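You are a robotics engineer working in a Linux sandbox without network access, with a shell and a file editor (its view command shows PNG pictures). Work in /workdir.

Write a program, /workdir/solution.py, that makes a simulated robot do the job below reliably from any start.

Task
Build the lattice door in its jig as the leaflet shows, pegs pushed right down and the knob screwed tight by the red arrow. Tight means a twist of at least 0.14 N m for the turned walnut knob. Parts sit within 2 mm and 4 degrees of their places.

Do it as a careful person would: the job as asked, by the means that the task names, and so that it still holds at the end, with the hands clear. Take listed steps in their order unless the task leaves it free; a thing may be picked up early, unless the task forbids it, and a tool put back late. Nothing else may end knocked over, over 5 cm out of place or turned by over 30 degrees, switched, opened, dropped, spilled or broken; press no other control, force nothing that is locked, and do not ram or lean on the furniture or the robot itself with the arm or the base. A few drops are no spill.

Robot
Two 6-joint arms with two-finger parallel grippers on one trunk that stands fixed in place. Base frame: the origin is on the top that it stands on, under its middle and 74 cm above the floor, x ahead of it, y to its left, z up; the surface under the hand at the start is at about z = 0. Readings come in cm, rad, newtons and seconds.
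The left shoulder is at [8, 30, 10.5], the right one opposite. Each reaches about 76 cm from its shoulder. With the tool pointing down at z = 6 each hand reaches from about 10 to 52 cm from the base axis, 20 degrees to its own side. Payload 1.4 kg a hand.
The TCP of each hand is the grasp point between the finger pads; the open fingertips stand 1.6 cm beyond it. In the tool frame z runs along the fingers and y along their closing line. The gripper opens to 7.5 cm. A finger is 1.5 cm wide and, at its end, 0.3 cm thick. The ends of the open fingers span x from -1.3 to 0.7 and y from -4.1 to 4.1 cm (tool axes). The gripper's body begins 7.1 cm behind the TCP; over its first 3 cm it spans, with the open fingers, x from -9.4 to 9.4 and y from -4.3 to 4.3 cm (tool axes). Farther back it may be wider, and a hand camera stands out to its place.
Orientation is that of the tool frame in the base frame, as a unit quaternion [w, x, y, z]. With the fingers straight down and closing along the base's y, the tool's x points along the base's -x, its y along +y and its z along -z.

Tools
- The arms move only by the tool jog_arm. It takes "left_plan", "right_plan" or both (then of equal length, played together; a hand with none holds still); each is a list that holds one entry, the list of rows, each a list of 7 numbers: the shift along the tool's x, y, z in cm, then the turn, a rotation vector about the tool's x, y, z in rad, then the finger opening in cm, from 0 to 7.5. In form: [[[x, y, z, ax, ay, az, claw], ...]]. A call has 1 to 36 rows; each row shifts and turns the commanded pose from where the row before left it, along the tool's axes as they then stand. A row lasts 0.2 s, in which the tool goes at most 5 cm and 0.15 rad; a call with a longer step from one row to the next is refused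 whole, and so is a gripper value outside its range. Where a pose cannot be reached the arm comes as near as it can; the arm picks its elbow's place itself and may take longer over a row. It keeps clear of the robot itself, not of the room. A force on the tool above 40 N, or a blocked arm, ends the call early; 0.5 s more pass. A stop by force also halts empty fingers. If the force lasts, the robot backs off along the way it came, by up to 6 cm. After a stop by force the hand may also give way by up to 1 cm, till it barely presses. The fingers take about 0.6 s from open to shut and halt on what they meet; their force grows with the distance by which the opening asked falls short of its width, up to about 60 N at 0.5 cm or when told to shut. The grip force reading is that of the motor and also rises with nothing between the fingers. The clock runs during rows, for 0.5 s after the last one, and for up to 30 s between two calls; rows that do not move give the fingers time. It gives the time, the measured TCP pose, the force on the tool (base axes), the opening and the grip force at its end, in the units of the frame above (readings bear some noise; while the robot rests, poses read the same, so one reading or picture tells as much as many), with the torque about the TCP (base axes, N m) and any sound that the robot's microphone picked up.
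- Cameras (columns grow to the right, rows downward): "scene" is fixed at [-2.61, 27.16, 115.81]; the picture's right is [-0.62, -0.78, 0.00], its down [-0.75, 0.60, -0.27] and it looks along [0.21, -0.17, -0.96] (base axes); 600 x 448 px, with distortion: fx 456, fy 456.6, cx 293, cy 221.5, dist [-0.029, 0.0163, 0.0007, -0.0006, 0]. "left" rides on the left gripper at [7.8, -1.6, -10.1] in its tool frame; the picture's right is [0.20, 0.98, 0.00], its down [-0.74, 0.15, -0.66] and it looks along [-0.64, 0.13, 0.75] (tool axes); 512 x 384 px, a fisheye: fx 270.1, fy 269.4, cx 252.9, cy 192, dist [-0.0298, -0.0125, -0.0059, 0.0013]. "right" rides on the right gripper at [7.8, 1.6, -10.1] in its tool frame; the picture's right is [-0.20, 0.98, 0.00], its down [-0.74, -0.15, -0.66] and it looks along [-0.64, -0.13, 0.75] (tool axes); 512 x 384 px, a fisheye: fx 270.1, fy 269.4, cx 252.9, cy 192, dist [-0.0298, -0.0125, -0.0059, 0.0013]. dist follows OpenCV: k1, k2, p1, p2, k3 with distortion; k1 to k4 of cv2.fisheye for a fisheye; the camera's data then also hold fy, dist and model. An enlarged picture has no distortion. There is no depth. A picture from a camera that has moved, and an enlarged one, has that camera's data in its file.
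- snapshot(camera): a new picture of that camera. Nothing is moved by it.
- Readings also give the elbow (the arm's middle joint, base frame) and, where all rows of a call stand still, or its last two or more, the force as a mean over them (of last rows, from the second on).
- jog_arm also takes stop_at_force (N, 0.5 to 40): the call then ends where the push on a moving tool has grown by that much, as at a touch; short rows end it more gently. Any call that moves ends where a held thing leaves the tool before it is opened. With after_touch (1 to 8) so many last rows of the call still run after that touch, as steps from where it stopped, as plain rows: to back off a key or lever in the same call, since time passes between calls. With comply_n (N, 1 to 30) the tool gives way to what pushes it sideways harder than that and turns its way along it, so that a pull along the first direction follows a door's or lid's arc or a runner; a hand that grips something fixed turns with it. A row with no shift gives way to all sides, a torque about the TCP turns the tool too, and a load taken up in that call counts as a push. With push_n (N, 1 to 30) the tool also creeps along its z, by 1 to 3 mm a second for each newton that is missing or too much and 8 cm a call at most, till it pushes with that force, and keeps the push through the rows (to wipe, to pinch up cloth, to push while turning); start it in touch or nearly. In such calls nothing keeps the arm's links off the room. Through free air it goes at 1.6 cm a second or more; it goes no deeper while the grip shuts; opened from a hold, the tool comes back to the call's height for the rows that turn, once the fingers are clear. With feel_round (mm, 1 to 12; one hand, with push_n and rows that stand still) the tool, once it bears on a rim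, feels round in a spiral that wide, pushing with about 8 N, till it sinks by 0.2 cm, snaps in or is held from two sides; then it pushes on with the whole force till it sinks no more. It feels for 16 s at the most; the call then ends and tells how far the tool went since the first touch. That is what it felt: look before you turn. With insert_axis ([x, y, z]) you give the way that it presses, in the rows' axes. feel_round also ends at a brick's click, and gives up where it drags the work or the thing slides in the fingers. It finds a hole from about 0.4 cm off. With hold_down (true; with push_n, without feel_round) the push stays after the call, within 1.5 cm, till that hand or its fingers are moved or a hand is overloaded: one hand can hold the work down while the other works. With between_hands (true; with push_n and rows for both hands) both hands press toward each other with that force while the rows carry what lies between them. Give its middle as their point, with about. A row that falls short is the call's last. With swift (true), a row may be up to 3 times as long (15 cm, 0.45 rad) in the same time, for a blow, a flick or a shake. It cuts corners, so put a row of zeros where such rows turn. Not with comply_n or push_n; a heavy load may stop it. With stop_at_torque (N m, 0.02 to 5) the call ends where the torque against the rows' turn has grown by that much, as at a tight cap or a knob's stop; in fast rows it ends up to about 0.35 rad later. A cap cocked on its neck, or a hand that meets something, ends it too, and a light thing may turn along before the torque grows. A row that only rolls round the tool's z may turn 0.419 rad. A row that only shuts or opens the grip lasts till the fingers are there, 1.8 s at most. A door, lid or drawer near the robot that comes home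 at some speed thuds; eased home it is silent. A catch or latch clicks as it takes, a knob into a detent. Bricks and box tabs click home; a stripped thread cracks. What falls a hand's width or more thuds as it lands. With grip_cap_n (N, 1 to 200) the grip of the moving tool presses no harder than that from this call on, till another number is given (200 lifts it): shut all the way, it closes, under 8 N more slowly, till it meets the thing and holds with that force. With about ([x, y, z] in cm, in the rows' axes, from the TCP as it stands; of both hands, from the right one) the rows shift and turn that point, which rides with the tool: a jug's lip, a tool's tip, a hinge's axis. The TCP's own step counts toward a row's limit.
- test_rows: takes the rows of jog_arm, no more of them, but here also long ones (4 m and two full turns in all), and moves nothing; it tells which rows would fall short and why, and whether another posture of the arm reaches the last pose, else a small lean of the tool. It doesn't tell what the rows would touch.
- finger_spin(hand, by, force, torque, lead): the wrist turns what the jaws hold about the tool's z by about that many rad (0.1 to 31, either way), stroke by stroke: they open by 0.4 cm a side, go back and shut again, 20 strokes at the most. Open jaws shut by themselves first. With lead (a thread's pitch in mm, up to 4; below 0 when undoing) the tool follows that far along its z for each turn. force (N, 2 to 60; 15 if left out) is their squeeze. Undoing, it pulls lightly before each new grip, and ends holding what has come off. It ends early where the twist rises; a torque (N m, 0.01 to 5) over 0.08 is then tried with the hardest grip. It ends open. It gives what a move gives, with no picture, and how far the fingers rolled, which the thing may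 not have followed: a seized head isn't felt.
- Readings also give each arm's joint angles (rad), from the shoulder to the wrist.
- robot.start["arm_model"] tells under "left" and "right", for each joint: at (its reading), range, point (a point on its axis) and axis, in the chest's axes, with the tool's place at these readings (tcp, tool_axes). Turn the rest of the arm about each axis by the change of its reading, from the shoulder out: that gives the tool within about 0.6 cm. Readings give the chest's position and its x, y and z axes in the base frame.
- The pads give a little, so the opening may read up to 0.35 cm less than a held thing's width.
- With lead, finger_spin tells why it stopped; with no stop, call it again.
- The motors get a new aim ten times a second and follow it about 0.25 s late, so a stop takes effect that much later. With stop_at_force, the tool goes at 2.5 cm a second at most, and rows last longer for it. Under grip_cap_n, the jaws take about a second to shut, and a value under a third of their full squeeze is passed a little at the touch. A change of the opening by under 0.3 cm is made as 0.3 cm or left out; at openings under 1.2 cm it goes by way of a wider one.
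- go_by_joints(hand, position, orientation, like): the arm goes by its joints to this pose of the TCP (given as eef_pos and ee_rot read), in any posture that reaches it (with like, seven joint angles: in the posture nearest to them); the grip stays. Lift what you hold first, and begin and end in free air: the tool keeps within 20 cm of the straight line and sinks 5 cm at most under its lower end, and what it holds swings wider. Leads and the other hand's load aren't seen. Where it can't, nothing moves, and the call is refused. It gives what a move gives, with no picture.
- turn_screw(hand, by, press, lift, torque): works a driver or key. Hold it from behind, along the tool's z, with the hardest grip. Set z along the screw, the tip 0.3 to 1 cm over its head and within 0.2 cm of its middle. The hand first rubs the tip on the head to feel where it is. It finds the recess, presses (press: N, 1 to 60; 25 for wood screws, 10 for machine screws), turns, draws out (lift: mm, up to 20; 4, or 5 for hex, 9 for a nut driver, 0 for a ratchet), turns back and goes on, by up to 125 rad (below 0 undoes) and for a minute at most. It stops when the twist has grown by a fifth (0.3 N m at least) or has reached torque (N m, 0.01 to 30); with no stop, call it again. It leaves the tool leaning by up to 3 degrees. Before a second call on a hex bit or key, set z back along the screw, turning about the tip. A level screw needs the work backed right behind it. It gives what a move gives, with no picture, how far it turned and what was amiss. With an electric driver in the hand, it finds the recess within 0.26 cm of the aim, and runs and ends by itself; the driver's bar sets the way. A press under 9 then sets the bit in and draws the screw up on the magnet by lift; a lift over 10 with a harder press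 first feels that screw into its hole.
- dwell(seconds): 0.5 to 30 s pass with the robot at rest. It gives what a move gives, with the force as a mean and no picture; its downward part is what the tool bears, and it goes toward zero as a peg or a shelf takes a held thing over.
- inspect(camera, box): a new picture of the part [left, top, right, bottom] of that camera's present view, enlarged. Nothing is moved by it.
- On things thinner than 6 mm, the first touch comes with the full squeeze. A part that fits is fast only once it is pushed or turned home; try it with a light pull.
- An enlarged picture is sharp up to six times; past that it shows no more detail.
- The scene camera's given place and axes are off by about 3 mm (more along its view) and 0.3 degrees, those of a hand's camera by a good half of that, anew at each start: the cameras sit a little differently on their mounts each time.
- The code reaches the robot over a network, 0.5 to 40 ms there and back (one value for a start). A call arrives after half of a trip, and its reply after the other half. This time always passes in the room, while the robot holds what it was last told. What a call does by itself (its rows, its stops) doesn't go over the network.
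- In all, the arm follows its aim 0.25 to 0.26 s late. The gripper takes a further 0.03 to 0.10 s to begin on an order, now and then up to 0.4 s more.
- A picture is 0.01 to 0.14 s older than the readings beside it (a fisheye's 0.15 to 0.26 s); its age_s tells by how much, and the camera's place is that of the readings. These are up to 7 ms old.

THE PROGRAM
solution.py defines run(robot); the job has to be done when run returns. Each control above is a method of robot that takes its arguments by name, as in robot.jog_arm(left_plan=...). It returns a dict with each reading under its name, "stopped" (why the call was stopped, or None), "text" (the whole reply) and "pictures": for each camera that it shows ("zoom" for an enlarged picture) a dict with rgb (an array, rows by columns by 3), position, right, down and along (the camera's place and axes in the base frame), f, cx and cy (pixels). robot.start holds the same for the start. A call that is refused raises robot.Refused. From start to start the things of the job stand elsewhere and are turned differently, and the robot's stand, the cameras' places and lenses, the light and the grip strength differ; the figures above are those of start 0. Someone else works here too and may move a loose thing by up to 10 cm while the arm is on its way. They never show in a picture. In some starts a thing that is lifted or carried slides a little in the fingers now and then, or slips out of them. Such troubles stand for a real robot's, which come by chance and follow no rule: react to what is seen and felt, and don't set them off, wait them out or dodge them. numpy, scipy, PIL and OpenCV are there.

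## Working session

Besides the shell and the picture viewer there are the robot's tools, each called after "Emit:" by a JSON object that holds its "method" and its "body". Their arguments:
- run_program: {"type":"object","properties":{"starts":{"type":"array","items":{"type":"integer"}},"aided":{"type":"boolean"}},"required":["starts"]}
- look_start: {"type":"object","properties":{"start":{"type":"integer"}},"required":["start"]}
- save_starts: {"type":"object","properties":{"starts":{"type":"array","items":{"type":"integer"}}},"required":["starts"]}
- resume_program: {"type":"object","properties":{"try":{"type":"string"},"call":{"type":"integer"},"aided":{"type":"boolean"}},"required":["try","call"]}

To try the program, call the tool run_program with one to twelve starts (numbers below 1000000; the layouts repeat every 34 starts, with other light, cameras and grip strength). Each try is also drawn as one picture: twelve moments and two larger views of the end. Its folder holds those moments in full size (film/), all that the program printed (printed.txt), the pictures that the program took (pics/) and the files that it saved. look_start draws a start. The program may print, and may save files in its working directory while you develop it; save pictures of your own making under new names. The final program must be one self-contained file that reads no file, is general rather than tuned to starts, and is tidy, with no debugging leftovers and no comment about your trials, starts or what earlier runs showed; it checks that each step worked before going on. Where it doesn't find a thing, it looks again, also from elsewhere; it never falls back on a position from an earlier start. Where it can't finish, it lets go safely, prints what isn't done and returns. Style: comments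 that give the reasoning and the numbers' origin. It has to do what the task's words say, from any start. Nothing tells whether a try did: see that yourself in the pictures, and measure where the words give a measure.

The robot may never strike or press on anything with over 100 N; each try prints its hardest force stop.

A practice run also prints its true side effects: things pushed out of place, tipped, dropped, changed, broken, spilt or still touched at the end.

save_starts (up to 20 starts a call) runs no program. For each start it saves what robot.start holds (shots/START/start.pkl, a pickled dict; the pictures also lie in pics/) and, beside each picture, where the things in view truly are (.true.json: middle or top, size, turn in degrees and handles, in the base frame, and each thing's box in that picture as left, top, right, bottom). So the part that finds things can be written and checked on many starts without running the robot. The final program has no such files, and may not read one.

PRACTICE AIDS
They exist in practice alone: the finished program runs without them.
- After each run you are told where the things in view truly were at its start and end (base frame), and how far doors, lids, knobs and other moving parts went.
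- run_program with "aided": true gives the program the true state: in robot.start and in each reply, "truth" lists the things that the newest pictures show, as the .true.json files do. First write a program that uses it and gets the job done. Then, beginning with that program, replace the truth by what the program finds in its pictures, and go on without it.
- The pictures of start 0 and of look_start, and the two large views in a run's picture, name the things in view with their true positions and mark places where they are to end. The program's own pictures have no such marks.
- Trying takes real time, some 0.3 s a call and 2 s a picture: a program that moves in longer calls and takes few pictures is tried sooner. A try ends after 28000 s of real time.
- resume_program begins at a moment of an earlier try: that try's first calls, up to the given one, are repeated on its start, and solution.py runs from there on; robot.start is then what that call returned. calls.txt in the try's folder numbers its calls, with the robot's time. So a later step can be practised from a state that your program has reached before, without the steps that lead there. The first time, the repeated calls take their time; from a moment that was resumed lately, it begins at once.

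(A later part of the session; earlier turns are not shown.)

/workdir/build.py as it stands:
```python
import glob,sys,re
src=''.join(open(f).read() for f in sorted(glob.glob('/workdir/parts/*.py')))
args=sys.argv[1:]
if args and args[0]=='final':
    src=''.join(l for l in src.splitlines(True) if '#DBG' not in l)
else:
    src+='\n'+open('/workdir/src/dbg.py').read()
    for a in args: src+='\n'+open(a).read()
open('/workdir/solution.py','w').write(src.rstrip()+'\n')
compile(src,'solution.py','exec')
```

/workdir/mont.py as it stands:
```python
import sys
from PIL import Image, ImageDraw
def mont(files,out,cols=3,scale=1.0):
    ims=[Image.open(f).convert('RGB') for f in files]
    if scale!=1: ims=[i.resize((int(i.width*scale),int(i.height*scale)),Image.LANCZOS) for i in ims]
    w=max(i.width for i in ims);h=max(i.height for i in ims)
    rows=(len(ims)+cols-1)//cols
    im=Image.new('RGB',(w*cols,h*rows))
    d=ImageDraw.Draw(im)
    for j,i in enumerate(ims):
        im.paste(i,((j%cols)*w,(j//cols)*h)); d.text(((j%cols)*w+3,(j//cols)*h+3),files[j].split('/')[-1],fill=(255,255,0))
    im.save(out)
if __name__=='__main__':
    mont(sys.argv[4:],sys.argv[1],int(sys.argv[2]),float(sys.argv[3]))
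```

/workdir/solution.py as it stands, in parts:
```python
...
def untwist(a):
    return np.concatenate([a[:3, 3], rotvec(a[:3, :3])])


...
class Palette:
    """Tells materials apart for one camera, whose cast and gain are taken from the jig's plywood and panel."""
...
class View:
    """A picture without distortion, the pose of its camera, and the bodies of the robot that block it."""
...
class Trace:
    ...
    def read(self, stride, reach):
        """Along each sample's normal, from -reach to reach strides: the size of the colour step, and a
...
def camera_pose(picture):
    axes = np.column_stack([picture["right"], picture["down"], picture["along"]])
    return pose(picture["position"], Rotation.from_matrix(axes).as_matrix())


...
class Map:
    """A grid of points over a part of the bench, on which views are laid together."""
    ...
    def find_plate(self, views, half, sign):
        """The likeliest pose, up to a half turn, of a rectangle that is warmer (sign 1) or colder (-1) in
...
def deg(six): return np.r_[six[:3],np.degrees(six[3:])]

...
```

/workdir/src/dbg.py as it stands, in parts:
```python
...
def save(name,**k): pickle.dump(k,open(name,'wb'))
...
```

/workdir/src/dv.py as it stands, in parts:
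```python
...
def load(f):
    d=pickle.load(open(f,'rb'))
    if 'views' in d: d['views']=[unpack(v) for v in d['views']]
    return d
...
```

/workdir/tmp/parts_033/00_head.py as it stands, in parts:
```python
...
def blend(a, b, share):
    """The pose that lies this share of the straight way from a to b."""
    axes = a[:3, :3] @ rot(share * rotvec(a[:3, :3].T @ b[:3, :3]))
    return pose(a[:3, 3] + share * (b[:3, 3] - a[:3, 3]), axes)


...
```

View /workdir/tmp/m.png

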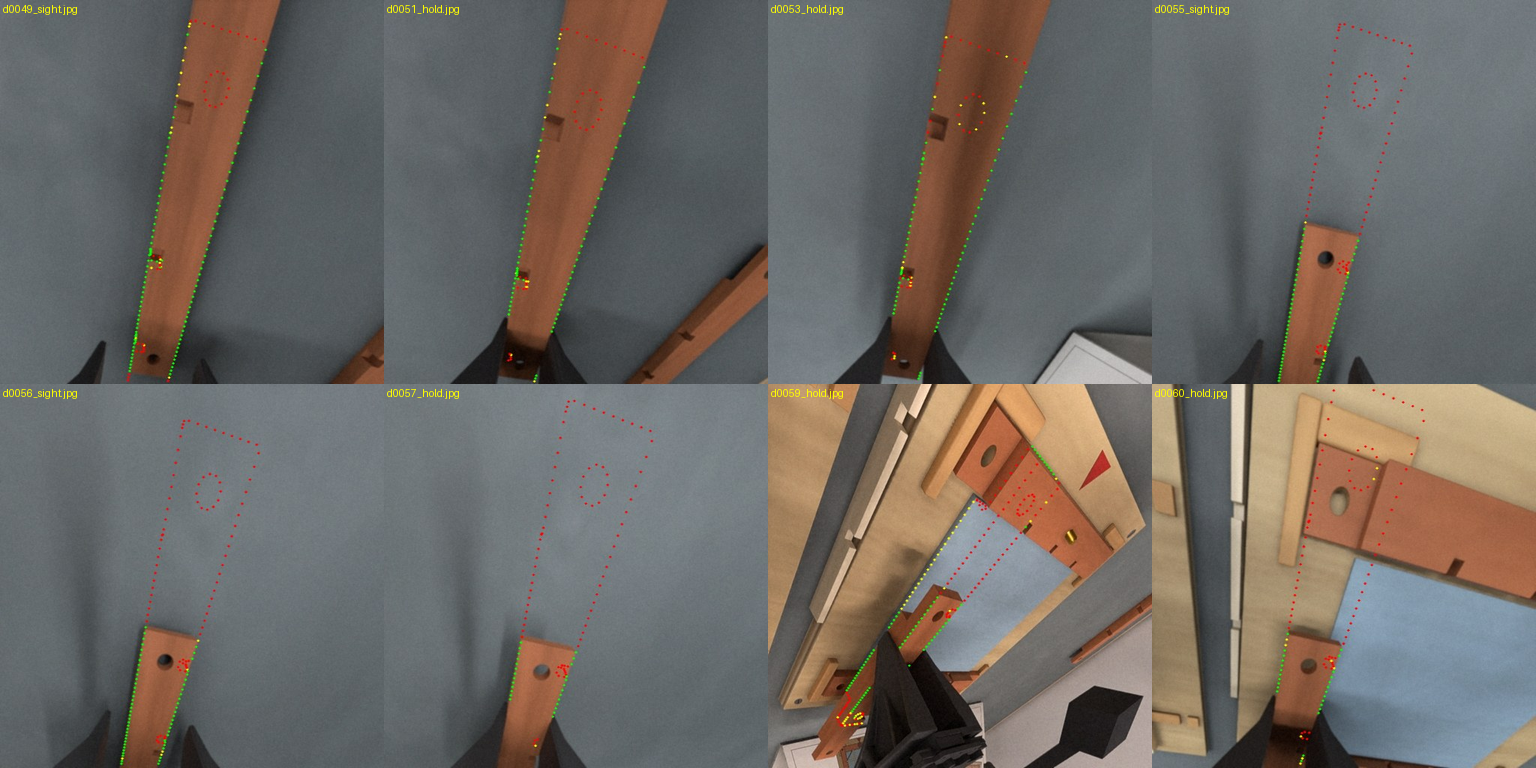

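```bash
cd /workdir; grep -c SHORT runs/034_*/log.txt; grep -h SHORT runs/034_*/log.txt | cut -c1-200 | awk '{$1="";print}' | sed 's/\[.*\]//' | sort | uniq -c | sort -rn | head; grep -n -B8 -A3 SHORT runs/034_start3/log.txt | head -60 | cut -c1-200; cat runs/034_start22/log.txt | cut -c1-200; cat runs/034_start22/calls.txt | tail -30 | tr '\n' ';'; grep -n "CARRY knob" -A4 runs/034_start5/log.txt | head -30 | cut -c1-260
```

```text
runs/034_start1/log.txt:0
runs/034_start13/log.txt:0
runs/034_start2/log.txt:0
runs/034_start22/log.txt:0
runs/034_start29/log.txt:0
runs/034_start3/log.txt:72
runs/034_start5/log.txt:0
runs/034_start8/log.txt:0
     14  SHORT left  : row 1 (row 1: the arm would meet the other arm; short by 0.5 cm and 0.017 rad)
     13  SHORT left  : row 1 (row 1: the arm would meet the other arm; short by 0.4 cm and 0.017 rad)
      8  SHORT left  : row 1 (row 1: the arm would meet the other arm; short by 0.5 cm and 0.0 rad)
      7  SHORT left  : row 1 (row 1: the arm would meet the other arm; short by 0.5 cm and 0.035 rad)
      6  SHORT left  : row 1 (row 1: the arm would meet the other arm; short by 0.6 cm and 0.017 rad)
      5  SHORT left  : row 1 (row 1: the arm would meet the other arm; short by 0.6 cm and 0.035 rad)
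      3  SHORT left  : row 1 (row 1: the arm would meet the other arm; short by 0.4 cm and 0.0 rad)
      2  SHORT left  : row 8 (row 8: the arm would meet the other arm; short by 0.5 cm and 0.017 rad)
      2  SHORT left  : row 7 (row 7: the arm would meet the other arm; short by 0.4 cm and 0.017 rad)
      2  SHORT left  : row 1 (row 1: the arm would meet the other arm; short by 0.6 cm and 0.0 rad)
252- 359          [-0.8 -0.7  2.9] far [-1.3  1.7] roll -0.0
253- 360          [ 0.7 19.1  5.9] far [16.8  1.8] roll -3.8
254- 361          [-3.8  8.3  2.1] far [3.8 1.6] roll -1.4
255- 363   align 0.50 401 [ 0.086 -0.163  0.099] [0.006 0.005 0.013 0.052 0.055 0.031]
256- 364   side 0.68 334 [-0.002  0.003 -0.001] eye [-0.054  0.831  0.554]
257- 364   hold 0.31 341 [ 0.165 -0.003 -0.13   0.267  1.314  0.024] sd [0.022 0.012 0.012 0.179 0.137 0.18 ]
258- 364   hold 0.35 496 [ 0.021 -0.035  0.01   0.827 -0.233 -0.562] sd [0.014 0.004 0.007 0.218 0.05  0.071]
259- 364    seen  [ 0.9 10.5  7.2] far [4.9 1.7] roll -3.2
260: 365   SHORT left [-0.442  0.574  1.426  1.37  -0.212 -1.974] : row 9 (row 9: the arm would meet the other arm; short by 0.5 cm and 0.017 rad)
261- 365          [-16.9 -28.6  -0.2] far [-30.3   8.1] roll 6.7
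262- 366   align 0.66 422 [ 0.107  0.099 -0.021] [0.007 0.015 0.013 0.084 0.049 0.032]
263- 367   side 0.57 390 [-0.003  0.003 -0.001] eye [-0.104  0.87   0.483]
264- 367   hold 0.33 325 [-0.298 -0.001  0.08   0.057  2.626 -0.055] sd [0.031 0.012 0.013 0.179 0.119 0.189]
265- 367   hold 0.39 486 [-0.002  0.002  0.001  0.005 -0.04  -0.127] sd [0.016 0.004 0.008 0.216 0.049 0.076]
266- 367    seen  [-19.6 -25.3   5.6] far [-31.    3.5] roll 6.3
267: 368   SHORT left [-0.442  0.574  1.426  1.369 -0.212 -1.971] : row 1 (row 1: the arm would meet the other arm; short by 0.5 cm and 0.017 rad)
268- 368          [-20.7 -25.8   5.1] far [-30.9   2.5] roll 6.5
269- 369   align 0.66 432 [ 0.01  -0.003  0.005] [0.007 0.014 0.012 0.075 0.044 0.031]
270- 370   side 0.57 415 [-0.002  0.002 -0.001] eye [-0.134  0.869  0.477]
271- 370   hold 0.32 316 [-0.065 -0.     0.014  0.025 -0.017  0.023] sd [0.023 0.012 0.013 0.184 0.124 0.191]
272- 370   hold 0.39 476 [ 0.014  0.002 -0.003 -0.058  0.003 -0.022] sd [0.017 0.004 0.008 0.225 0.054 0.078]
273- 370    seen  [-20.1 -25.3   5.4] far [-31.1   3.4] roll 6.4
274: 371   SHORT left [-0.442  0.574  1.426  1.369 -0.212 -1.971] : row 1 (row 1: the arm would meet the other arm; short by 0.5 cm and 0.017 rad)
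275- 371          [-21.1 -25.9   5.3] far [-31.    2.7] roll 6.6
276- 371 TROUBLE the plain stile does not go in
277- 376   SYNC left True [ 0.373  0.551 -0.014 -2.234  2.72   2.378]
--
458- 511   hold 0.49 500 [-0.02  -0.005  0.007 -0.091  0.011  0.096] sd [0.005 0.004 0.006 0.183 0.039 0.072]
459- 511    seen  [1.  1.4 5.6] far [ 1.  -0.6] roll -0.2
460- 512          [-13.5  -0.7  -1.4] far [-2.9  4.8] roll 0.7
461- 514   align 0.66 316 [-0.001 -0.006  0.02 ] [0.016 0.011 0.02  0.082 0.059 0.05 ]
462- 515   side 0.55 309 [-0.002  0.001  0.001] eye [-0.085  0.844  0.529]
463- 515   hold 0.42 333 [ 0.025  0.002  0.017  0.124  2.798 -0.021] sd [0.009 0.012 0.011 0.171 0.116 0.17 ]
464- 515   hold 0.49 490 [-0.02  -0.005  0.009 -0.048 -0.104 -0.147] sd [0.005 0.004 0.006 0.181 0.041 0.079]
465- 515    seen  [-11.6  -0.3   5.5] far [-3.5  0.4] roll 0.5
466: 516   SHORT left [-0.438  0.596  1.401  1.304 -0.336 -1.978] : row 7 (row 7: the arm would meet the other arm; short by 0.4 cm and 0.017 rad)
467- 516          [-5.9  2.   4.1] far [2.  0.5] roll -0.2
468- 517   align 0.63 291 [-0.101  0.252  0.024] [0.019 0.013 0.026 0.103 0.061 0.056]
469- 518   side 0.66 348 [-0.  0. -0.] eye [-0.097  0.842  0.531]
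470- 518   hold 0.46 332 [0.064 0.001 0.022 0.069 1.067 0.032] sd [0.009 0.012 0.01  0.169 0.114 0.168]
471- 518   hold 0.47 494 [-0.032  0.014 -0.014  0.407 -0.087 -0.221] sd [0.008 0.004 0.007 0.172 0.043 0.084]
472- 518    seen  [-6.9  0.8  6.2] far [ 0.6 -0.9] roll -0.5
473: 519   SHORT left [-0.437  0.596  1.402  1.303 -0.336 -1.978] : row 1 (row 1: the arm would meet the other arm; short by 0.5 cm and 0.017 rad)
474- 519          [-8.4  0.7  6.1] far [ 0.8 -1.3] roll -0.4
475- 519 TROUBLE the plain stile does not go in
476- 522   SYNC left True [ 0.087 -0.324  0.767 -0.306 -1.052 -0.865]
--
589- 603          [-3.4 -0.2  0.7] far [-1.7  1. ] roll 0.2
590- 604          [-4.5  4.3  0.7] far [3.9 1.7] roll -1.0
591- 605          [-6.3  1.3  0.2] far [0.3 1.7] roll -0.0
592- 606   align 0.68 323 [ 0.003 -0.278  0.044] [0.006 0.01  0.022 0.088 0.055 0.03 ]
593- 607   side 0.67 350 [-0.004  0.002 -0.001] eye [-0.066  0.84   0.538]
594- 607   hold 0.42 305 [ 0.055 -0.002 -0.031  0.075  2.163  0.101] sd [0.011 0.012 0.009 0.169 0.101 0.158]
595- 607   hold 0.48 476 [-0.03  -0.     0.007 -0.332 -0.108 -0.117] sd [0.004 0.004 0.005 0.198 0.045 0.053]
596- 607    seen  [-1.   1.1  5.8] far [ 0.2 -1.9] roll -0.1
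597: 608   SHORT left [-0.447  0.565  1.434  1.234 -0.169 -1.978] : row 8 (row 8: the arm would meet the other arm; short by 0.5 cm and 0.017 rad)
598- 608          [-1.4 -1.6  5.1] far [-4.1  1.3] roll 0.6
599- 610   align 0.68 333 [ 0.172  0.176 -0.046] [0.007 0.01  0.02  0.084 0.052 0.029]
600- 611   side 0.66 322 [-0.002  0.002 -0.001] eye [-0.066  0.847  0.527]
601- 611   hold 0.40 310 [ 0.004 -0.001 -0.012  0.029  0.315  0.013] sd [0.011 0.012 0.009 0.173 0.114 0.171]
   0 spot 0.80 0.55 [32.882 22.037 -1.232  0.338  3.127 -0.757]
   3 spot 0.83 0.68 [33.364 21.551 -0.726 -0.346  3.044 -0.782]
   3 left mount 0.31 [ 0.153  0.079  0.103 -0.068  0.072  0.05 ]
   7 cal left 0.65 301 [-0.264  0.173 -0.048 -0.737 -0.058 -0.305]
   9 cal left 0.66 363 [-0.342  0.125 -0.167 -0.286  0.074  0.098]
  10 cal left 0.42 576 [ 0.071 -0.053  0.209 -0.375 -0.369 -0.194]
  13 cal left 0.44 608 [ 0.084  0.308 -0.023 -0.127 -0.142  0.192]
  13   OBJECTION 2 left hand would fall short: row 23, 25, 27, 28, 30, 31, 32, 33, 34, 35, 36 (row 23: the arm would meet the robot's body; short by 0.3 cm and 0.052 rad
  13   OBJECTION 3 left hand would fall short: row 20, 22, 23, 25, 27, 28, 29, 30, 31, 32, 33, 34, 35, 36 (row 20: the arm would meet the robot's body; short by 0.3 cm a
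  13   OBJECTION 3 left hand would fall short: row 20, 21, 22, 23, 24, 25, 26, 27, 28, 29, 30, 31, 32, 33, 34, 35, 36 (row 20: the arm would meet the robot's body; short
  14   OBJECTION 4 left hand would fall short: row 19, 20, 21, 22, 23, 24, 25, 26, 27, 28, 29, 30, 31, 32, 33, 34, 35, 36 (row 19: the arm would meet the robot's body; s
  14   OBJECTION 4 left hand would fall short: row 19, 20, 21, 22, 23, 24, 25, 26, 27, 28, 29, 30, 31, 32, 33, 34, 35, 36 (row 19: the arm would meet the robot's body; s
  14   OBJECTION 3 left hand would fall short: row 31, 32, 33, 34, 35, 36 (row 31: the arm would meet the robot's body; short by 1.3 cm and 0.105 rad; another posture of
  17 cal left 0.47 461 [-0.042 -0.054  0.103  0.275 -0.279  0.172]
21 28.8 s test_rows;22 33.9 s jog_arm;23 33.9 s inspect;24 34.0 s test_rows;25 34.0 s test_rows;26 34.0 s test_rows;27 34.1 s test_rows;28 34.1 s test_rows;29 34.1 s test_rows;30 34.1 s test_rows;31 39.7 s jog_arm;32 39.7 s inspect;33 39.8 s test_rows;34 42.5 s jog_arm;35 42.6 s test_rows;36 46.1 s jog_arm;37 46.1 s inspect;38 46.5 s test_rows;39 48.0 s jog_arm;40 48.0 s inspect;41 48.4 s test_rows;42 50.5 s jog_arm;43 50.5 s inspect;44 50.9 s test_rows;45 53.0 s jog_arm;46 53.0 s inspect;47 54.3 s dwell;48 55.3 s dwell;49 55.3 s test_rows;50 58.8 s jog_arm;757:1189 CARRY knob right cost 1.5 +z [  6.683 -16.406   1.25 ] [16.093  3.667  1.25 ]  spare 2.0  
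758-1190   OBJECTION 2 right hand would fall short: row 36 (row 36: the arm would meet the robot's body; short by 0.5 cm and 0.0 rad; no clear posture reaches the last pose 
759-1190 TROUBLE there is no free way for the right arm
760:1191 CARRY knob right cost 1.9 +z [  6.683 -16.406   1.25 ] [16.093  3.667  1.25 ]  spare 2.0  
761-1191   OBJECTION 2 right hand would fall short: row 36 (row 36: the arm would meet the robot's body; short by 0.5 cm and 0.0 rad; no clear posture reaches the last pose 
762-1191 TROUBLE there is no free way for the right arm
763:1192 CARRY knob right cost 2.4 +z [  6.683 -16.406   1.25 ] [16.093  3.667  1.25 ]  spare 2.0  
764-1192   OBJECTION 2 right hand would fall short: row 36 (row 36: the arm would meet the robot's body; short by 0.5 cm and 0.0 rad; no clear posture reaches the last pose 
765-1192 TROUBLE there is no free way for the right arm
766:1193 CARRY knob right cost 2.6 +z [  6.683 -16.406   1.25 ] [16.093  3.667  1.25 ]  spare 2.0  
767-1193   OBJECTION 2 right hand would fall short: row 36 (row 36: the arm would meet the robot's body; short by 0.5 cm and 0.017 rad; no clear posture reaches the last pos
768-1193 TROUBLE there is no free way for the right arm
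769:1194 CARRY knob right cost 3.1 +z [  6.683 -16.406   1.25 ] [16.093  3.667  1.25 ]  spare 2.0  
770-1194   OBJECTION 2 right hand would fall short: row 36 (row 36: the arm would meet the robot's body; short by 0.5 cm and 0.017 rad; no clear posture reaches the last pos
771-1194 TROUBLE there is no free way for the right arm
772:1195 CARRY knob right cost 3.2 +z [  6.683 -16.406   1.25 ] [16.093  3.667  1.25 ]  spare 2.0  
773-1195   OBJECTION 2 right hand would fall short: row 36 (row 36: the arm would meet the robot's body; short by 0.5 cm and 0.0 rad; no clear posture reaches the last pose 
774-1195 TROUBLE there is no free way for the right arm
775:1196 CARRY knob right cost 3.8 +z [  6.683 -16.406   1.25 ] [16.093  3.667  1.25 ]  spare 2.0  
776-1196   OBJECTION 2 right hand would fall short: row 36 (row 36: the arm would meet the robot's body; short by 0.4 cm and 0.035 rad; no clear posture reaches the last pos
777-1196 TROUBLE there is no free way for the right arm
778:1196 CARRY knob right cost 3.9 +z [  6.683 -16.406   1.25 ] [16.093  3.667  1.25 ]  spare 2.0  
779-1197   OBJECTION 2 right hand would fall short: row 36 (row 36: the arm would meet the robot's body; short by 0.5 cm and 0.0 rad; no clear posture reaches the last pose 
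780-1197 TROUBLE there is no free way for the right arm
781:1197 CARRY knob right cost 4.2 +z [  6.683 -16.406   1.25 ] [16.093  3.667  1.25 ]  spare 2.0  
782-1197   OBJECTION 2 right hand would fall short: row 36 (row 36: the arm would meet the robot's body; short by 0.5 cm and 0.0 rad; no clear posture reaches the last pose 
783-1197 TROUBLE there is no free way for the right arm
```

```bash
cd /workdir; grep -h "sight" runs/03[14]_*/log.txt | awk '{print $3}' | sort -n | awk '{a[NR]=$1} END {for(i=0;i<=20;i++) printf "%s ", a[int(1+i*(NR-1)/20)]; print NR}'; grep -h -A1 "CARRY" runs/03[14]_*/log.txt | grep sight | sed 's/\[/ /' | awk '{printf "%.2f/%s ", sqrt($5*$5+$6*$6),$3}' | tr ' ' '\n' | sort -n | tail -40 | tr '\n' ' '; grep -h TROUBLE runs/03[14]_*/log.txt | awk '{$1="";print}' | sort | uniq -c | sort -rn
```

```text
0.25 0.42 0.47 0.49 0.51 0.52 0.53 0.56 0.59 0.63 0.65 0.69 0.71 0.73 0.74 0.76 0.78 0.80 0.83 0.85 0.95 240
0.21/0.62 0.21/0.88 0.23/0.68 0.23/0.80 0.23/0.82 0.24/0.43 0.25/0.49 0.25/0.72 0.26/0.47 0.26/0.51 0.26/0.85 0.28/0.56 0.31/0.76 0.32/0.53 0.34/0.82 0.38/0.58 0.39/0.43 0.39/0.57 0.40/0.85 0.41/0.52 0.41/0.56 0.43/0.53 0.44/0.38 0.44/0.49 0.45/0.64 0.45/0.64 0.46/0.85 0.47/0.65 0.48/0.85 0.48/0.93 0.49/0.47 0.49/0.47 0.50/0.50 0.50/0.51 0.59/0.44 0.63/0.27 0.65/0.51 0.66/0.45 0.67/0.84 1.80/0.40       9  TROUBLE there is no free way for the right arm
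      9  TROUBLE it found no way there; nothing moved
      8  TROUBLE the plain stile does not go in
      8  TROUBLE no plain stile was to be had
      7  TROUBLE the rail does not go in
      6  TROUBLE the left hand cannot reach its goal
      5  TROUBLE the fingers met something beside the brace
      2  TROUBLE the knob is not home
      2  TROUBLE no rail was to be had
      2  TROUBLE no knob was to be had
      1  TROUBLE the rail is not home
      1  TROUBLE the plain stile is not home
```

```bash
cd /workdir/runs/034_start22; ls pics | tail -20 | tr '\n' ' '; python3 ../../mont.py ../../tmp/m.png 4 0.7 $(ls pics/*.png | tail -4)
```

```text
012_zoom.json 012_zoom.png 017_zoom.json 017_zoom.png 021_zoom.json 021_zoom.png 024_zoom.json 024_zoom.png 028_zoom.json 028_zoom.png 038_zoom.json 038_zoom.png 044_zoom.json 044_zoom.png 047_zoom.json 047_zoom.png 050_zoom.json 050_zoom.png 054_zoom.json 054_zoom.png 
```

View /workdir/tmp/m.png

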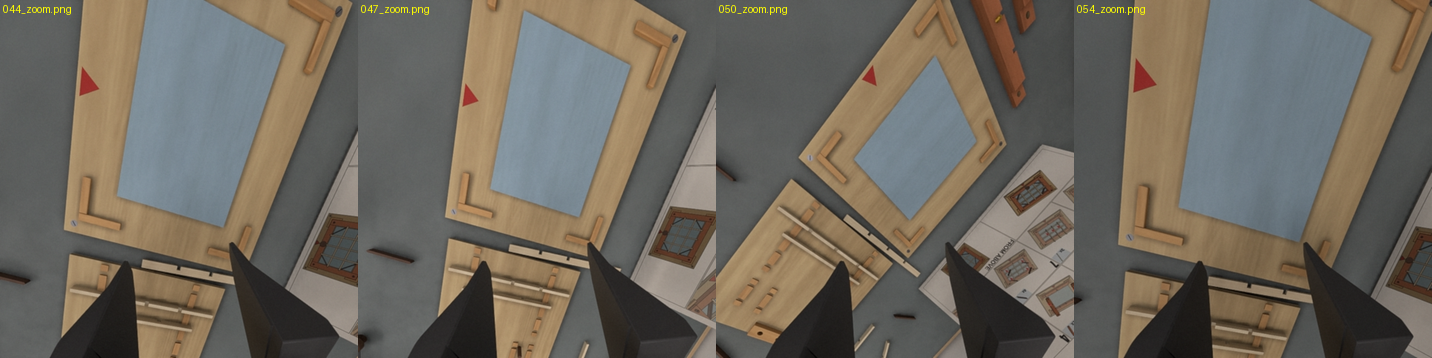

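```bash
cd /workdir; cat src/stub.py; cat runs/034_start22/pics/050_zoom.json; cat > src/t27.py <<'EOF'
import json,sys
exec(open('/workdir/solution.py').read())
import os; os.chdir('/workdir/tmp')
for n in ('044','047','050','054'):
    d=json.load(open('/workdir/runs/034_start22/pics/%s_zoom.json'%n)); d['rgb']=np.array(Image.open('/workdir/runs/034_start22/pics/%s_zoom.png'%n).convert('RGB'))
    v=View(d,camera_pose(d),Palette())
    eye=v.camera[:3,3]
    c,j=Map(np.eye(4), eye - 55, eye + 55, 0.6, 1.4).find_plate([v], (6.9, 9.4), -1)
    print(n,eye,c,j is not None and deg(untwist(j)))
EOF
python3 build.py; python3 src/t27.py
```

```text
import sys,pickle,time,json,glob
sys.path.insert(0,'/workdir')
import solution as S
from solution import *
S.log=lambda *a:None
class Rb:
    Refused=KeyError
    def test_rows(s,**k): return dict(text='every row is in reach')
    def __init__(s,n): s.start=pickle.load(open(f'/workdir/shots/{n}/start.pkl','rb'))
def play(self,aims=(),opening=None,rest=1,**k):
    if opening is not None: self.opening=opening
    self.width=self.opening if not self.load else self.width
    aims=list(aims)
    if aims: self.aim=aims[-1];self.note(self.aim)
Arm.play=play
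def blank(y0,n=0):
    b=Bench(Rb(n));b.jig=pose((34,y0,0));b.tray=pose((33,y0-30,0))
    b.leaflet=(pose((60,y0+5,0),rot(0.52*Y))@pose((7.7,0,15)),(8,22,16))
    for a in b.arms: a.errors[:]=0;a.play([forward(a.base,b.home(a))[0]])
    return b
{"position": [24.92, 4.85, 37.73], "right": [0.6808, 0.5951, 0.4271], "down": [0.4865, -0.8033, 0.3437], "along": [0.5476, -0.0262, -0.8364], "f": 269.2, "cx": 255.8, "cy": 399.1, "age_s": 0.232}044 [30.94 12.05 28.67] 0.33058473467826843 [34.14 26.65  0.    0.    0.   33.75]
047 [30.49 10.47 33.79] 0.36490917205810547 [34.89 26.27  0.    0.    0.   22.5 ]
050 [24.92  4.85 37.73] 0.3527725636959076 [ 35.92  27.25   0.     0.     0.   -33.75]
054 [31.18 13.46 25.39] 0.33656930923461914 [ 33.78  31.06   0.     0.     0.   -33.75]
```

```bash
cd /workdir; cat >> src/t27.py <<'EOF'
    m=Map(np.eye(4),(5,-15),(65,55),0.15,1.4); rgb,seen=m.blend([v],lambda view,rgb,_:rgb)
    Image.fromarray(np.clip(rgb*1.4,0,255).astype(np.uint8)[::-1,::-1]).save('map%s.png'%n)
EOF
python3 src/t27.py >/dev/null; python3 mont.py tmp/m.png 4 0.8 tmp/map0*.png; python3 -c "
import pickle;s=pickle.load(open('/workdir/shots/22/start.pkl','rb'))
for k in s:
    if k not in ('pictures','text','arm_model'): print(k,s[k])
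for n in ('left','right'): print(s['arm_model'][n] if n=='right' else '')" | cut -c1-900
```

```text
stopped None
time_s 0.0
left_eef_pos [39.51, 29.68, 10.9]
left_ee_rot [-0.016, 0.001, 1.0, -0.001]
left_wrist_force [1.3, -0.2, 0.5]
left_ft_torque [0.02, 0.01, 0.0]
left_width 7.5
left_finger_force 0.0
left_joint angles [0.007, 0.449, 0.0, 1.344, 1.382, 1.569, 0.005]
left_elbow [19.41, 29.89, 34.33]
right_eef_pos [39.8, -29.73, 12.08]
right_ee_rot [-0.012, 0.001, 1.0, 0.001]
right_wrist_force [0.3, 0.3, 0.5]
right_ft_torque [0.0, -0.01, 0.0]
right_width 7.5
right_finger_force 0.1
right_joint angles [0.005, 0.456, 0.0, 1.285, 1.426, 1.569, 0.007]
right_elbow [19.61, -29.9, 34.21]
chest position [-0.01, 0.01, 10.49]
chest axes [[1.0, 0.0, 0.0], [0.0, 1.0, 0.0], [0.0, 0.0, 1.0]]

{'at': [0.00611, 0.45605, 0.0, 1.28421, 1.42558, 1.56888, 0.00716], 'range': [[-2.58309, 3.01942], [-1.53589, 2.05949], [0.0, 0.0], [0.03491, 3.05433], [-1.53589, 1.53589], [0.03491, 3.10669], [-2.05949, 2.05949]], 'point': [[6.0, -30.0, -4.09], [8.0, -29.99, 0.0], [8.0, -29.99, 0.0], [19.63, -29.92, 23.7], [44.79, -29.76, 25.49], [48.56, -29.74, 17.99], [44.52, -29.76, 14.56]], 'axis': [[0.0, 0.0, 1.0], [-0.006, 1.0, 0.0], [0.0, 0.0, 0.0], [-0.006, 1.0, 0.0], [-0.006, 1.0, 0.0], [-0.9997, -0.006, 0.0242], [-0.0242, 0.0018, -0.9997]], 'slides': [False, False, False, False, False, False, False], 'tcp': [39.81, -29.73, 1.57], 'tool_axes': [[-0.9997, 0.0012, 0.0242], [0.0012, 1.0, 0.0017], [-0.0242, 0.0018, -0.9997]]}
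```

View /workdir/tmp/m.png

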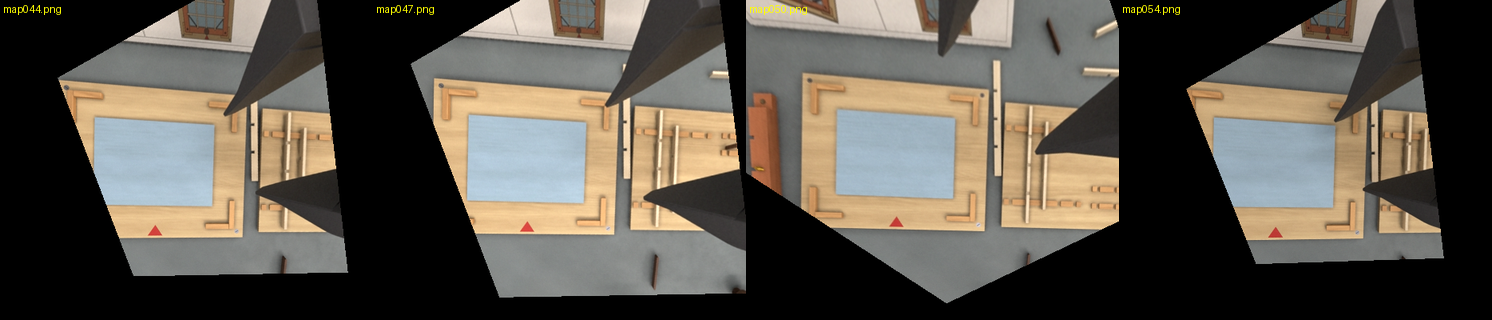

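```bash
cd /workdir; n=$(grep -n "CHECKPOINT.*stile" runs/034_start29/log.txt | head -1| cut -d: -f1); sed -n "$((n)),$((n+66))p" runs/034_start29/log.txt | cut -c1-150; grep -h "refit.*stile\|refit.*rail" runs/034_start{1,5}/log.txt | cut -c1-120 | head -40
```

```text
 181 CHECKPOINT 235 studded stile
 207 CARRY studded stile left cost 0.1 +z [28.742 36.11   0.8  ] None  spare 2.0  
 209   sight 0.71 307 [ 0.016 -0.1   -0.012  0.161  0.18  -0.135] arm [-0.006  0.005  0.07 ]
 211   sight 0.63 284 [-0.018  0.003  0.     0.069  0.04   0.015] arm [ 0.035 -0.005 -0.005]
 212   grasp miss [-0.01  -0.063  0.041 -0.117  0.147 -0.043] sag [0.037 0.162 0.089] 0.0
 212   width 2.51 2.6 54.1
 214   hold 0.55 214 [ 0.041 -0.025  0.02   0.259  0.109  0.022] sd [0.004 0.004 0.013 0.248 0.127 0.044]
 217   watched True
 217   attempt 0 [ 1 -1  1] [0. 0. 0. 0. 0. 0.]
 219   align 0.67 339 [ 0.029  0.144 -0.059] [0.008 0.007 0.013 0.053 0.07  0.026]
 220   side 0.45 769 [-0.267  0.091 -0.087] eye [ 0.704 -0.406  0.582]
 220   hold 0.67 237 [-0.009  0.003 -0.022 -0.08   0.031  0.011] sd [0.017 0.011 0.018 0.159 0.073 0.051]
 220   hold 0.55 450 [ 0.027  0.02   0.023 -0.015  0.026  0.018] sd [0.003 0.003 0.005 0.163 0.04  0.024]
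 223   align 0.68 329 [-0.051 -0.107 -0.037] [0.008 0.006 0.013 0.049 0.066 0.025]
 223   hold 0.47 213 [ 0.003 -0.006 -0.006  0.087 -0.005  0.043] sd [0.004 0.004 0.012 0.256 0.099 0.042]
 223    above [-2.8 -0.   8.8] far [-1.4 17.3] roll -0.1
 224          [-2.7 -1.3  0.2] far [-0.6  8.9] roll 0.1
 225          [ 1.2 -1.7  0.1] far [-1.4  8.3] roll -0.1
 225          [ 1.3 -1.8  0.3] far [-1.   2.2] roll -0.0
 226          [1.3 1.7 0.1] far [ 3.  -0.2] roll -0.7
 227          [ 0.6 -0.7  0.3] far [ 0.8 -0.4] roll -0.3
 228   align 0.69 252 [0.06  0.113 0.019] [0.006 0.005 0.011 0.052 0.082 0.031]
 230   side 0.44 761 [-0.012  0.012 -0.014] eye [ 0.686 -0.405  0.605]
 230   hold 0.65 197 [-0.027  0.    -0.015 -0.117 -0.193 -0.004] sd [0.018 0.012 0.018 0.164 0.08  0.059]
 230   hold 0.54 409 [ 0.024  0.008  0.015 -0.085  0.08  -0.05 ] sd [0.003 0.003 0.006 0.169 0.042 0.026]
 230    seen  [ 0.5 -1.8 -0.1] far [0.7 0.3] roll -0.0
 231          [-0.5 -1.2 -0. ] far [0.5 0.4] roll 0.1
 238   review 0.44 800 1 [[-0.8, -0.3, -0.3], [1.8, -0.4, -0.1]]
 238   refit studded stile 0.40 527 [0.367 0.528 0.583] [0.059 0.022]
 238 CHECKPOINT 553 plain stile
 244 CARRY plain stile left cost 0.1 +z [30.836 42.672  0.8  ] None  spare 2.0  
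 246   sight 0.74 275 [-0.157  0.112 -0.004  0.321  0.251  0.166] arm [ 0.013 -0.009  0.022]
 247   sight 0.69 258 [ 0.013 -0.033  0.003  0.133  0.106 -0.089] arm [-0.008  0.038 -0.014]
 248   grasp miss [ 0.056 -0.056 -0.05   0.008  0.11  -0.024] sag [ 0.126  0.142 -0.158] 0.0
 248   width 2.51 2.6 54.6
 250   hold 0.63 173 [ 0.049 -0.063  0.023  0.098  0.129  0.034] sd [0.004 0.004 0.015 0.27  0.136 0.045]
 254   watched True
 254   attempt 0 [ 1 -1  1] [0. 0. 0. 0. 0. 0.]
 256   align 0.66 512 [ 0.069 -0.044  0.113] [0.008 0.012 0.022 0.089 0.05  0.023]
 257   side 0.66 330 [-0.045  0.134 -0.114] eye [-0.054  0.867  0.495]
 257   hold 0.68 336 [ 0.001  0.019  0.007 -0.094 -0.257  0.146] sd [0.008 0.01  0.007 0.159 0.06  0.102]
 257   hold 0.62 510 [-0.001  0.038 -0.02   0.07   0.03   0.029] sd [0.004 0.004 0.004 0.192 0.028 0.033]
 259   align 0.67 445 [ 0.001 -0.04   0.027] [0.008 0.011 0.022 0.089 0.052 0.024]
 259   hold 0.54 172 [-0.012  0.009  0.02  -0.542 -0.117  0.054] sd [0.006 0.005 0.015 0.302 0.121 0.047]
 260    above [-3.3 -1.4  7.1] far [-1.7 15.7] roll 0.3
 260          [-4.2 -2.1  0.1] far [-3.   9.3] roll -0.0
 261          [ 1.9 -2.1 -0. ] far [-2.3  6.3] roll 0.2
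 262          [ 2.9 -2.3  0.2] far [-2.3 -1. ] roll -0.1
 263          [3.2 1.8 0.7] far [ 2.2 -1.9] roll -0.7
 264          [ 0.7 -2.5 -0.4] far [-2.5 -1.6] roll 0.2
 265   align 0.70 296 [0.115 0.021 0.031] [0.008 0.014 0.031 0.136 0.061 0.026]
 267   side 0.70 301 [-0.007  0.    -0.009] eye [-0.061  0.832  0.552]
 267   hold 0.61 264 [ 0.004  0.003 -0.027  0.456  0.217 -0.082] sd [0.007 0.01  0.009 0.162 0.067 0.098]
 267   hold 0.56 440 [ 0.006 -0.011 -0.001  0.236 -0.106 -0.018] sd [0.004 0.004 0.005 0.196 0.031 0.032]
 267    seen  [ 0.6 -2.5  0. ] far [-1.4 -0. ] roll -0.6
 268          [ 0.1 -1.3 -0.3] far [-1.8 -0.3] roll 0.2
 276   refit studded stile 0.62 551 [0.401 0.469 0.572] [0.047 0.02 ]
 276   review 0.60 696 1 [[-2.3, 0.5, -0.5], [-2.8, 0.5, -0.3]]
 282   refit studded stile 0.63 527 [0.455 0.579 0.538] [0.044 0.019]
 282   review 0.59 677 1 [[-2.3, 0.5, -0.3], [-2.7, 0.5, -0.2]]
 289   refit studded stile 0.65 526 [0.421 0.485 0.567] [0.045 0.019]
 289   review 0.60 711 1 [[-2.5, 0.5, -0.1], [-3.0, 0.5, 0.2]]
 289 TROUBLE the plain stile is not home
 290 [0, 1, 2, 2, 3, 4, 4, 1] kno+z(23,-37,1.2) peg+z(29,-30,1.4) peg+z(30,-27,2.3) peg+z(33,-27,2.3) bra+z(28,-17,1.5) sho+z(28,-9,1.5) lon+z(28,-6,1
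 324 id [38.434 16.54   1.816] [('plain', '+z', 1387, (700, 694, 0.1, np.float64(0.1))), ('plain', '+z', 1368, (696, 679, 0.1, np.float64(0.1))), ('pl
 324    round plain stile [741 260 263 597]
 324 [0, 1, 2, 2, 3, 4, 4, 1] kno+z(23,-37,1.2) peg+z(29,-30,1.4) peg+z(30,-27,2.3) peg+z(33,-27,2.3) bra+z(28,-17,1.5) sho+z(28,-9,1.5) lon+z(28,-6,1
 263   refit studded stile 0.61 517 [-0.475 -0.587  0.073] [0.045 0.022]
 298   refit studded stile 0.50 523 [-0.391 -0.23   0.108] [0.057 0.019]
 298   refit plain stile 0.75 878 [ 0.604 -0.558  0.075] [0.04  0.018]
 332   refit plain stile 0.70 477 [ 0.73  -0.639  0.06 ] [0.054 0.017]
 332   refit rail 0.56 429 [ 0.677 -0.593 -0.136] [0.04 0.02]
 366   refit rail 0.44 359 [ 0.665 -0.738  0.173] [0.054 0.022]
 366   refit rail 0.47 208 [0.556 0.107 0.012] [0.05  0.044]
 422   refit rail 0.67 173 [ 0.476  0.137 -0.309] [0.047 0.035]
 423   refit rail 0.71 416 [-0.643 -0.265 -0.256] [0.041 0.016]
 471   refit rail 0.52 413 [ 0.423 -0.272 -0.081] [0.049 0.023]
 471   refit rail 0.62 410 [-0.414 -0.054  0.314] [0.042 0.029]
 506   refit rail 0.66 507 [-0.516 -0.241  0.1  ] [0.035 0.021]
 557   refit rail 0.68 404 [ 0.017  0.461 -0.119] [0.042 0.027]
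 650   refit rail 0.61 393 [-0.425 -0.627  0.116] [0.054 0.027]
 774   refit rail 0.52 370 [-0.758 -0.376  0.142] [0.05  0.022]
 941   refit studded stile 0.57 257 [-0.33  -0.396  0.193] [0.051 0.025]
1208   refit rail 0.56 335 [ 0.701 -0.626 -0.036] [0.052 0.022]
1208   refit rail 0.64 330 [-0.2   -0.465 -0.195] [0.062 0.029]
1407   refit rail 0.54 341 [-0.127 -0.223 -0.273] [0.052 0.025]
 227   refit studded stile 0.63 387 [-0.56   0.034 -0.217] [0.039 0.023]
 258   refit studded stile 0.58 550 [-0.383 -0.409 -0.227] [0.056 0.027]
 258   refit plain stile 0.71 604 [ 0.712 -0.718  0.014] [0.043 0.023]
 289   refit plain stile 0.64 450 [ 0.631 -0.781  0.024] [0.043 0.018]
 289   refit rail 0.55 236 [ 0.797 -0.315 -0.012] [0.048 0.033]
 330   refit studded stile 0.63 366 [ 0.443 -0.526  0.081] [0.043 0.022]
 330   refit rail 0.56 374 [ 0.886 -0.251  0.102] [0.048 0.017]
 330   refit rail 0.65 211 [ 0.612 -0.851 -0.056] [0.047 0.03 ]
 359   refit rail 0.40 409 [ 0.043 -0.265  0.736] [0.068 0.037]
 359   refit rail 0.62 458 [ 0.761 -0.591  0.044] [0.046 0.031]
 416   refit rail 0.39 203 [-0.554 -1.43   0.065] [0.071 0.046]
 416   refit rail 0.58 393 [ 0.517 -0.581 -0.147] [0.045 0.016]
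 494   refit rail 0.53 203 [ 0.478  0.582 -0.24 ] [0.052 0.042]
 537   refit plain stile 0.61 308 [ 0.021 -0.237  0.25 ] [0.06  0.021]
 537   refit rail 0.65 366 [ 0.646  0.637 -0.048] [0.05  0.018]
 537   refit rail 0.58 160 [ 0.218 -0.145 -0.334] [0.055 0.037]
 587   refit studded stile 0.50 622 [-0.361 -1.155 -0.147] [0.068 0.027]
 587   refit rail 0.58 486 [ 0.498 -0.752 -0.067] [0.056 0.025]
 665   refit plain stile 0.67 342 [ 0.543 -0.62   0.003] [0.055 0.021]
 823   refit studded stile 0.54 317 [ 0.162 -0.201 -0.109] [0.063 0.025]
1053   refit rail 0.70 323 [0.196 0.056 0.027] [0.05  0.017]
```

```bash
cd /workdir; sed -n 1538,1552p runs/034_start8/log.txt | cut -c1-150; tail -22 runs/034_start8/calls.txt | tr '\n' ';'; cat runs/034_start8/printed.txt; grep -n "met something" -B5 runs/034_start5/log.txt | cut -c1-170 | head -50; sed -n 972,982p runs/034_start3/log.txt | cut -c1-170
```

```text
1423    seen  [0.9 2.5 9.9] far [0.7 8.8] roll -0.8
1425          [-11.   -5.1  -0.6] far [-8.3 10.2] roll -1.5
1427   align 0.51 374 [ 0.014 -0.124 -0.207] [0.007 0.008 0.018 0.149 0.123 0.045]
1428   side 0.51 1037 [0.005 0.002 0.001] eye [-0.323 -0.662  0.676]
1428   hold 0.37 101 [ 0.31   0.    -0.064 -0.047 -1.259 -0.013] sd [0.022 0.012 0.016 0.203 0.274 0.205]
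1428   hold 0.28 221 [-0.099 -0.006 -0.017 -0.499 -0.013 -0.173] sd [0.009 0.011 0.012 0.504 0.145 0.231]
1428    seen  [-9.7 -5.8 -0.9] far [-8.4 12.9] roll -0.4
1429          [ 1.1  1.  20.6] far [ 0.3 20.1] roll 0.0
1429 TROUBLE the rail does not go in
1430 TROUBLE the left hand cannot reach its goal
1431 TROUBLE the left hand cannot reach its goal
1432 TROUBLE the left hand cannot reach its goal
1433 TROUBLE the left hand cannot reach its goal
1434 TROUBLE the left hand cannot reach its goal
2826 1781.8 s inspect;2827 1781.9 s inspect;2828 1781.9 s inspect;2829 1786.0 s jog_arm;2830 1786.0 s inspect;2831 1786.0 s inspect;2832 1786.1 s inspect;2833 1786.1 s inspect;2834 1786.2 s inspect;2835 1788.4 s jog_arm;2836 1789.4 s dwell;2837 1790.5 s dwell;2838 1791.5 s dwell;2839 1792.5 s dwell;2840 1793.5 s dwell;2841 1794.5 s dwell;2842 1795.6 s dwell;2843 1796.6 s dwell;2844 1797.6 s dwell;2845 1798.6 s dwell;2846 1799.7 s dwell;2847 1800.7 s dwell;Stopped, as the left hand cannot reach its goal. Not fitted: 1 x rail, 4 x peg, 2 x long bar, 3 x short bar, 4 x brace, 1 x knob
The arms are not parked, as the left hand cannot reach its goal.
618- 951   review 0.80 292 1 [[0.6, -0.0, 0.6], [0.5, 0.1, 0.6]]
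619- 951   refit brace 0.84 194 [ 0.948 -0.443 -0.423] [0.174 0.027]
620- 953 CARRY brace left cost 2.7 +z [30.981  6.953  0.6  ] [12.949  0.818  0.6  ]  spare 2.0 resort 
621- 955   sight 0.56 114 [-0.047  0.042  0.011 -0.034  0.017 -0.002] arm [-0.003  0.003 -0.051]
622- 956   sight 0.52 114 [ 0.001 -0.01  -0.002 -0.028  0.029  0.041] arm [-0.    -0.009  0.004]
623: 957 TROUBLE the fingers met something beside the brace
--
677-1054   review 0.69 221 1 [[-0.2, 0.9, 0.9], [-0.5, 1.2, 1.2]]
678-1054   refit brace 0.65 126 [-0.135 -0.058  0.09 ] [0.195 0.03 ]
679-1054 CARRY brace left cost 3.0 +z [31.04   6.989  0.6  ] [12.949  0.818  0.6  ]  spare 2.0 resort 
680-1056   sight 0.59 114 [ 0.016  0.084  0.013 -0.06  -0.029 -0.132] arm [ 0.001  0.005 -0.058]
681-1057   sight 0.52 114 [ 0.02  -0.007  0.008 -0.125  0.046  0.062] arm [ 0.015 -0.005 -0.02 ]
682:1058 TROUBLE the fingers met something beside the brace
--
685-1071 id [26.179 24.555  1.977] []
686-1071 [0, 0, 0, 0, 0, 1, 0, 1] kno+z(7,-16,1.2) bra+z(31,7,0.6)
687-1072 CARRY brace left cost 3.5 +z [31.041  6.996  0.6  ] [12.949  0.818  0.6  ]  spare 2.0 resort 
688-1074   sight 0.57 114 [ 0.018  0.085  0.012 -0.035  0.066 -0.065] arm [ 0.001  0.005 -0.059]
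689-1075   sight 0.51 114 [ 0.005 -0.021 -0.001 -0.119  0.003  0.08 ] arm [ 0.003 -0.017  0.002]
690:1075 TROUBLE the fingers met something beside the brace
--
693-1089 id [26.18  24.665  1.973] []
694-1089 [0, 0, 0, 0, 0, 1, 0, 1] kno+z(7,-16,1.2) bra+z(31,7,0.6)
695-1090 CARRY brace left cost 3.8 +z [31.082  7.022  0.6  ] [12.949  0.818  0.6  ]  spare 2.0 resort 
696-1091   sight 0.59 114 [ 0.068  0.136  0.013  0.022 -0.    -0.333] arm [ 0.004  0.007 -0.058]
697-1092   sight 0.51 114 [-0.025 -0.016 -0.005 -0.113  0.014  0.101] arm [-0.022 -0.011  0.011]
698:1093 TROUBLE the fingers met something beside the brace
--
703-1113 id [25.942 22.19   1.8  ] []
704-1113 [0, 0, 0, 0, 0, 1, 0, 1] kno+z(7,-16,1.2) bra+z(31,7,0.6)
705-1114 CARRY brace left cost 3.9 +z [31.106  7.035  0.6  ] [12.949  0.818  0.6  ]  spare 2.0 resort 
706-1115   sight 0.60 114 [ 0.092  0.138  0.014 -0.009  0.065 -0.244] arm [ 0.005  0.007 -0.07 ]
707-1116   sight 0.51 114 [ 0.008  0.006 -0.003 -0.064  0.042  0.062] arm [0.006 0.003 0.005]
708:1117 TROUBLE the fingers met something beside the brace
 843          [ 6.  -3.4  2.8] far [-1.8  2.7] roll 0.7
 844          [6.6 3.3 1.8] far [5.4 1.5] roll -0.4
 845          [4.1 0.8 1.3] far [-0.3  0.6] roll 0.2
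 846   align 0.67 292 [ 0.056  0.097 -0.013] [0.014 0.011 0.018 0.072 0.065 0.041]
 847   side 0.56 439 [-0.006 -0.001  0.002] eye [-0.128  0.735  0.665]
 847   hold 0.41 307 [ 0.017  0.001  0.028  0.128  1.965 -0.048] sd [0.01  0.012 0.014 0.168 0.16  0.165]
 847   hold 0.44 507 [-0.009  0.007 -0.014  0.101  0.04   0.083] sd [0.005 0.004 0.006 0.158 0.042 0.091]
 847    seen  [ 3.4  0.8 -1.7] far [0.7 5.9] roll -0.2
 847 TROUBLE the left hand cannot reach its goal
 853   hold 0.55 192 [ 0.012  0.01   0.003 -0.264 -0.126  0.163] sd [0.01  0.005 0.012 0.283 0.104 0.138]
 854   set down [ 0.047 -0.034 -0.124 -0.016 -0.038  0.119]
```

```bash
cd /workdir/runs/034_start5; sed -n 709,735p log.txt | cut -c1-170; python3 - <<'EOF'
import glob
f=sorted(glob.glob('d0*_sight.jpg'));print(f[-16:])
EOF
python3 ../../mont.py ../../tmp/m.png 4 0.7 $(ls d0*_sight.jpg | tail -10 | head -8)
```

```text
1123 id [31.111  7.077  0.6  ] [('brace', '+z', 711, (428, 300, 0.2, np.float64(0.0))), ('brace', '+z', 710, (298, 431, 0.2, np.float64(0.0)))]
1127 id [32.705 13.065  2.6  ] []
1130 id [27.511 13.322  2.6  ] []
1133 id [25.911 21.503  1.8  ] []
1133 [0, 0, 0, 0, 0, 1, 0, 1] kno+z(7,-16,1.2) bra+z(31,7,0.6)
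1133 CARRY brace left cost 4.6 +z [31.061  6.983  0.6  ] [12.949  0.818  0.6  ]  spare 2.0 resort 
1135   sight 0.60 114 [ 0.051  0.138  0.021 -0.031 -0.009 -0.357] arm [ 0.003  0.008 -0.092]
1136   sight 0.54 114 [ 0.007 -0.028 -0.012  0.1    0.     0.138] arm [ 0.004 -0.026  0.031]
1137   grasp miss [-0.069  0.066 -0.036 -0.399 -0.171  0.098] sag [-0.382  0.209 -0.585] 0.0
1137   width 6.11 6.2 51.4
1139   hold 0.62 93 [-0.019  0.052 -0.057  0.016  0.016 -0.451] sd [0.046 0.03  0.066 0.526 0.453 0.375]
1140   hold 0.70 90 [-0.017  0.     0.082 -0.01  -0.221 -0.121] sd [0.075 0.06  0.112 0.746 0.677 0.511]
1141   set down [ 0.086 -0.086  0.333 -0.252 -0.022  0.144]
1150 CARRY brace left cost 1.6 +z [13.035  0.733  0.6  ] None  spare 2.0  
1152   sight 0.47 120 [ 0.207  0.164  0.056 -0.471 -0.033 -0.078] arm [-0.013 -0.009 -0.135]
1153   sight 0.49 120 [-0.039 -0.016  0.032 -0.315 -0.065 -0.032] arm [ 0.024  0.012 -0.05 ]
1154   grasp miss [-0.045 -0.001 -0.097 -0.18   0.053  0.002] sag [-0.169  0.045 -0.775] 0.0
1154   width 0.31 0.4 51.3
1156   hold 0.68 54 [ 0.07   0.057 -0.037  0.289  0.459  0.279] sd [0.035 0.014 0.081 0.277 0.612 0.191]
1159   watched True
1159   attempt 0 [1 1 1] [0. 0. 0. 0. 0. 0.]
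1161   align 0.62 1643 [ 0.05  -0.063  0.079] [0.003 0.003 0.004 0.027 0.026 0.015]
1162   side 0.63 1671 [0.033 0.02  0.153] eye [ 0.292 -0.837  0.463]
1162   hold 0.79 73 [ 0.129  0.003 -0.193 -0.046 -0.049  0.084] sd [0.007 0.012 0.007 0.197 0.121 0.168]
1162   hold 0.67 129 [-0.031 -0.069 -0.038 -0.035  0.027  0.005] sd [0.005 0.008 0.005 0.267 0.101 0.159]
1164   align 0.64 1523 [0.063 0.018 0.011] [0.003 0.003 0.004 0.028 0.027 0.015]
1164   hold 0.56 56 [-0.016  0.005  0.002 -0.036 -0.02  -0.048] sd [0.014 0.009 0.029 0.304 0.166 0.173]
['d0275_sight.jpg', 'd0276_sight.jpg', 'd0279_sight.jpg', 'd0280_sight.jpg', 'd0290_sight.jpg', 'd0291_sight.jpg', 'd0293_sight.jpg', 'd0294_sight.jpg', 'd0296_sight.jpg', 'd0297_sight.jpg', 'd0299_sight.jpg', 'd0300_sight.jpg', 'd0302_sight.jpg', 'd0303_sight.jpg', 'd0306_sight.jpg', 'd0307_sight.jpg']
```

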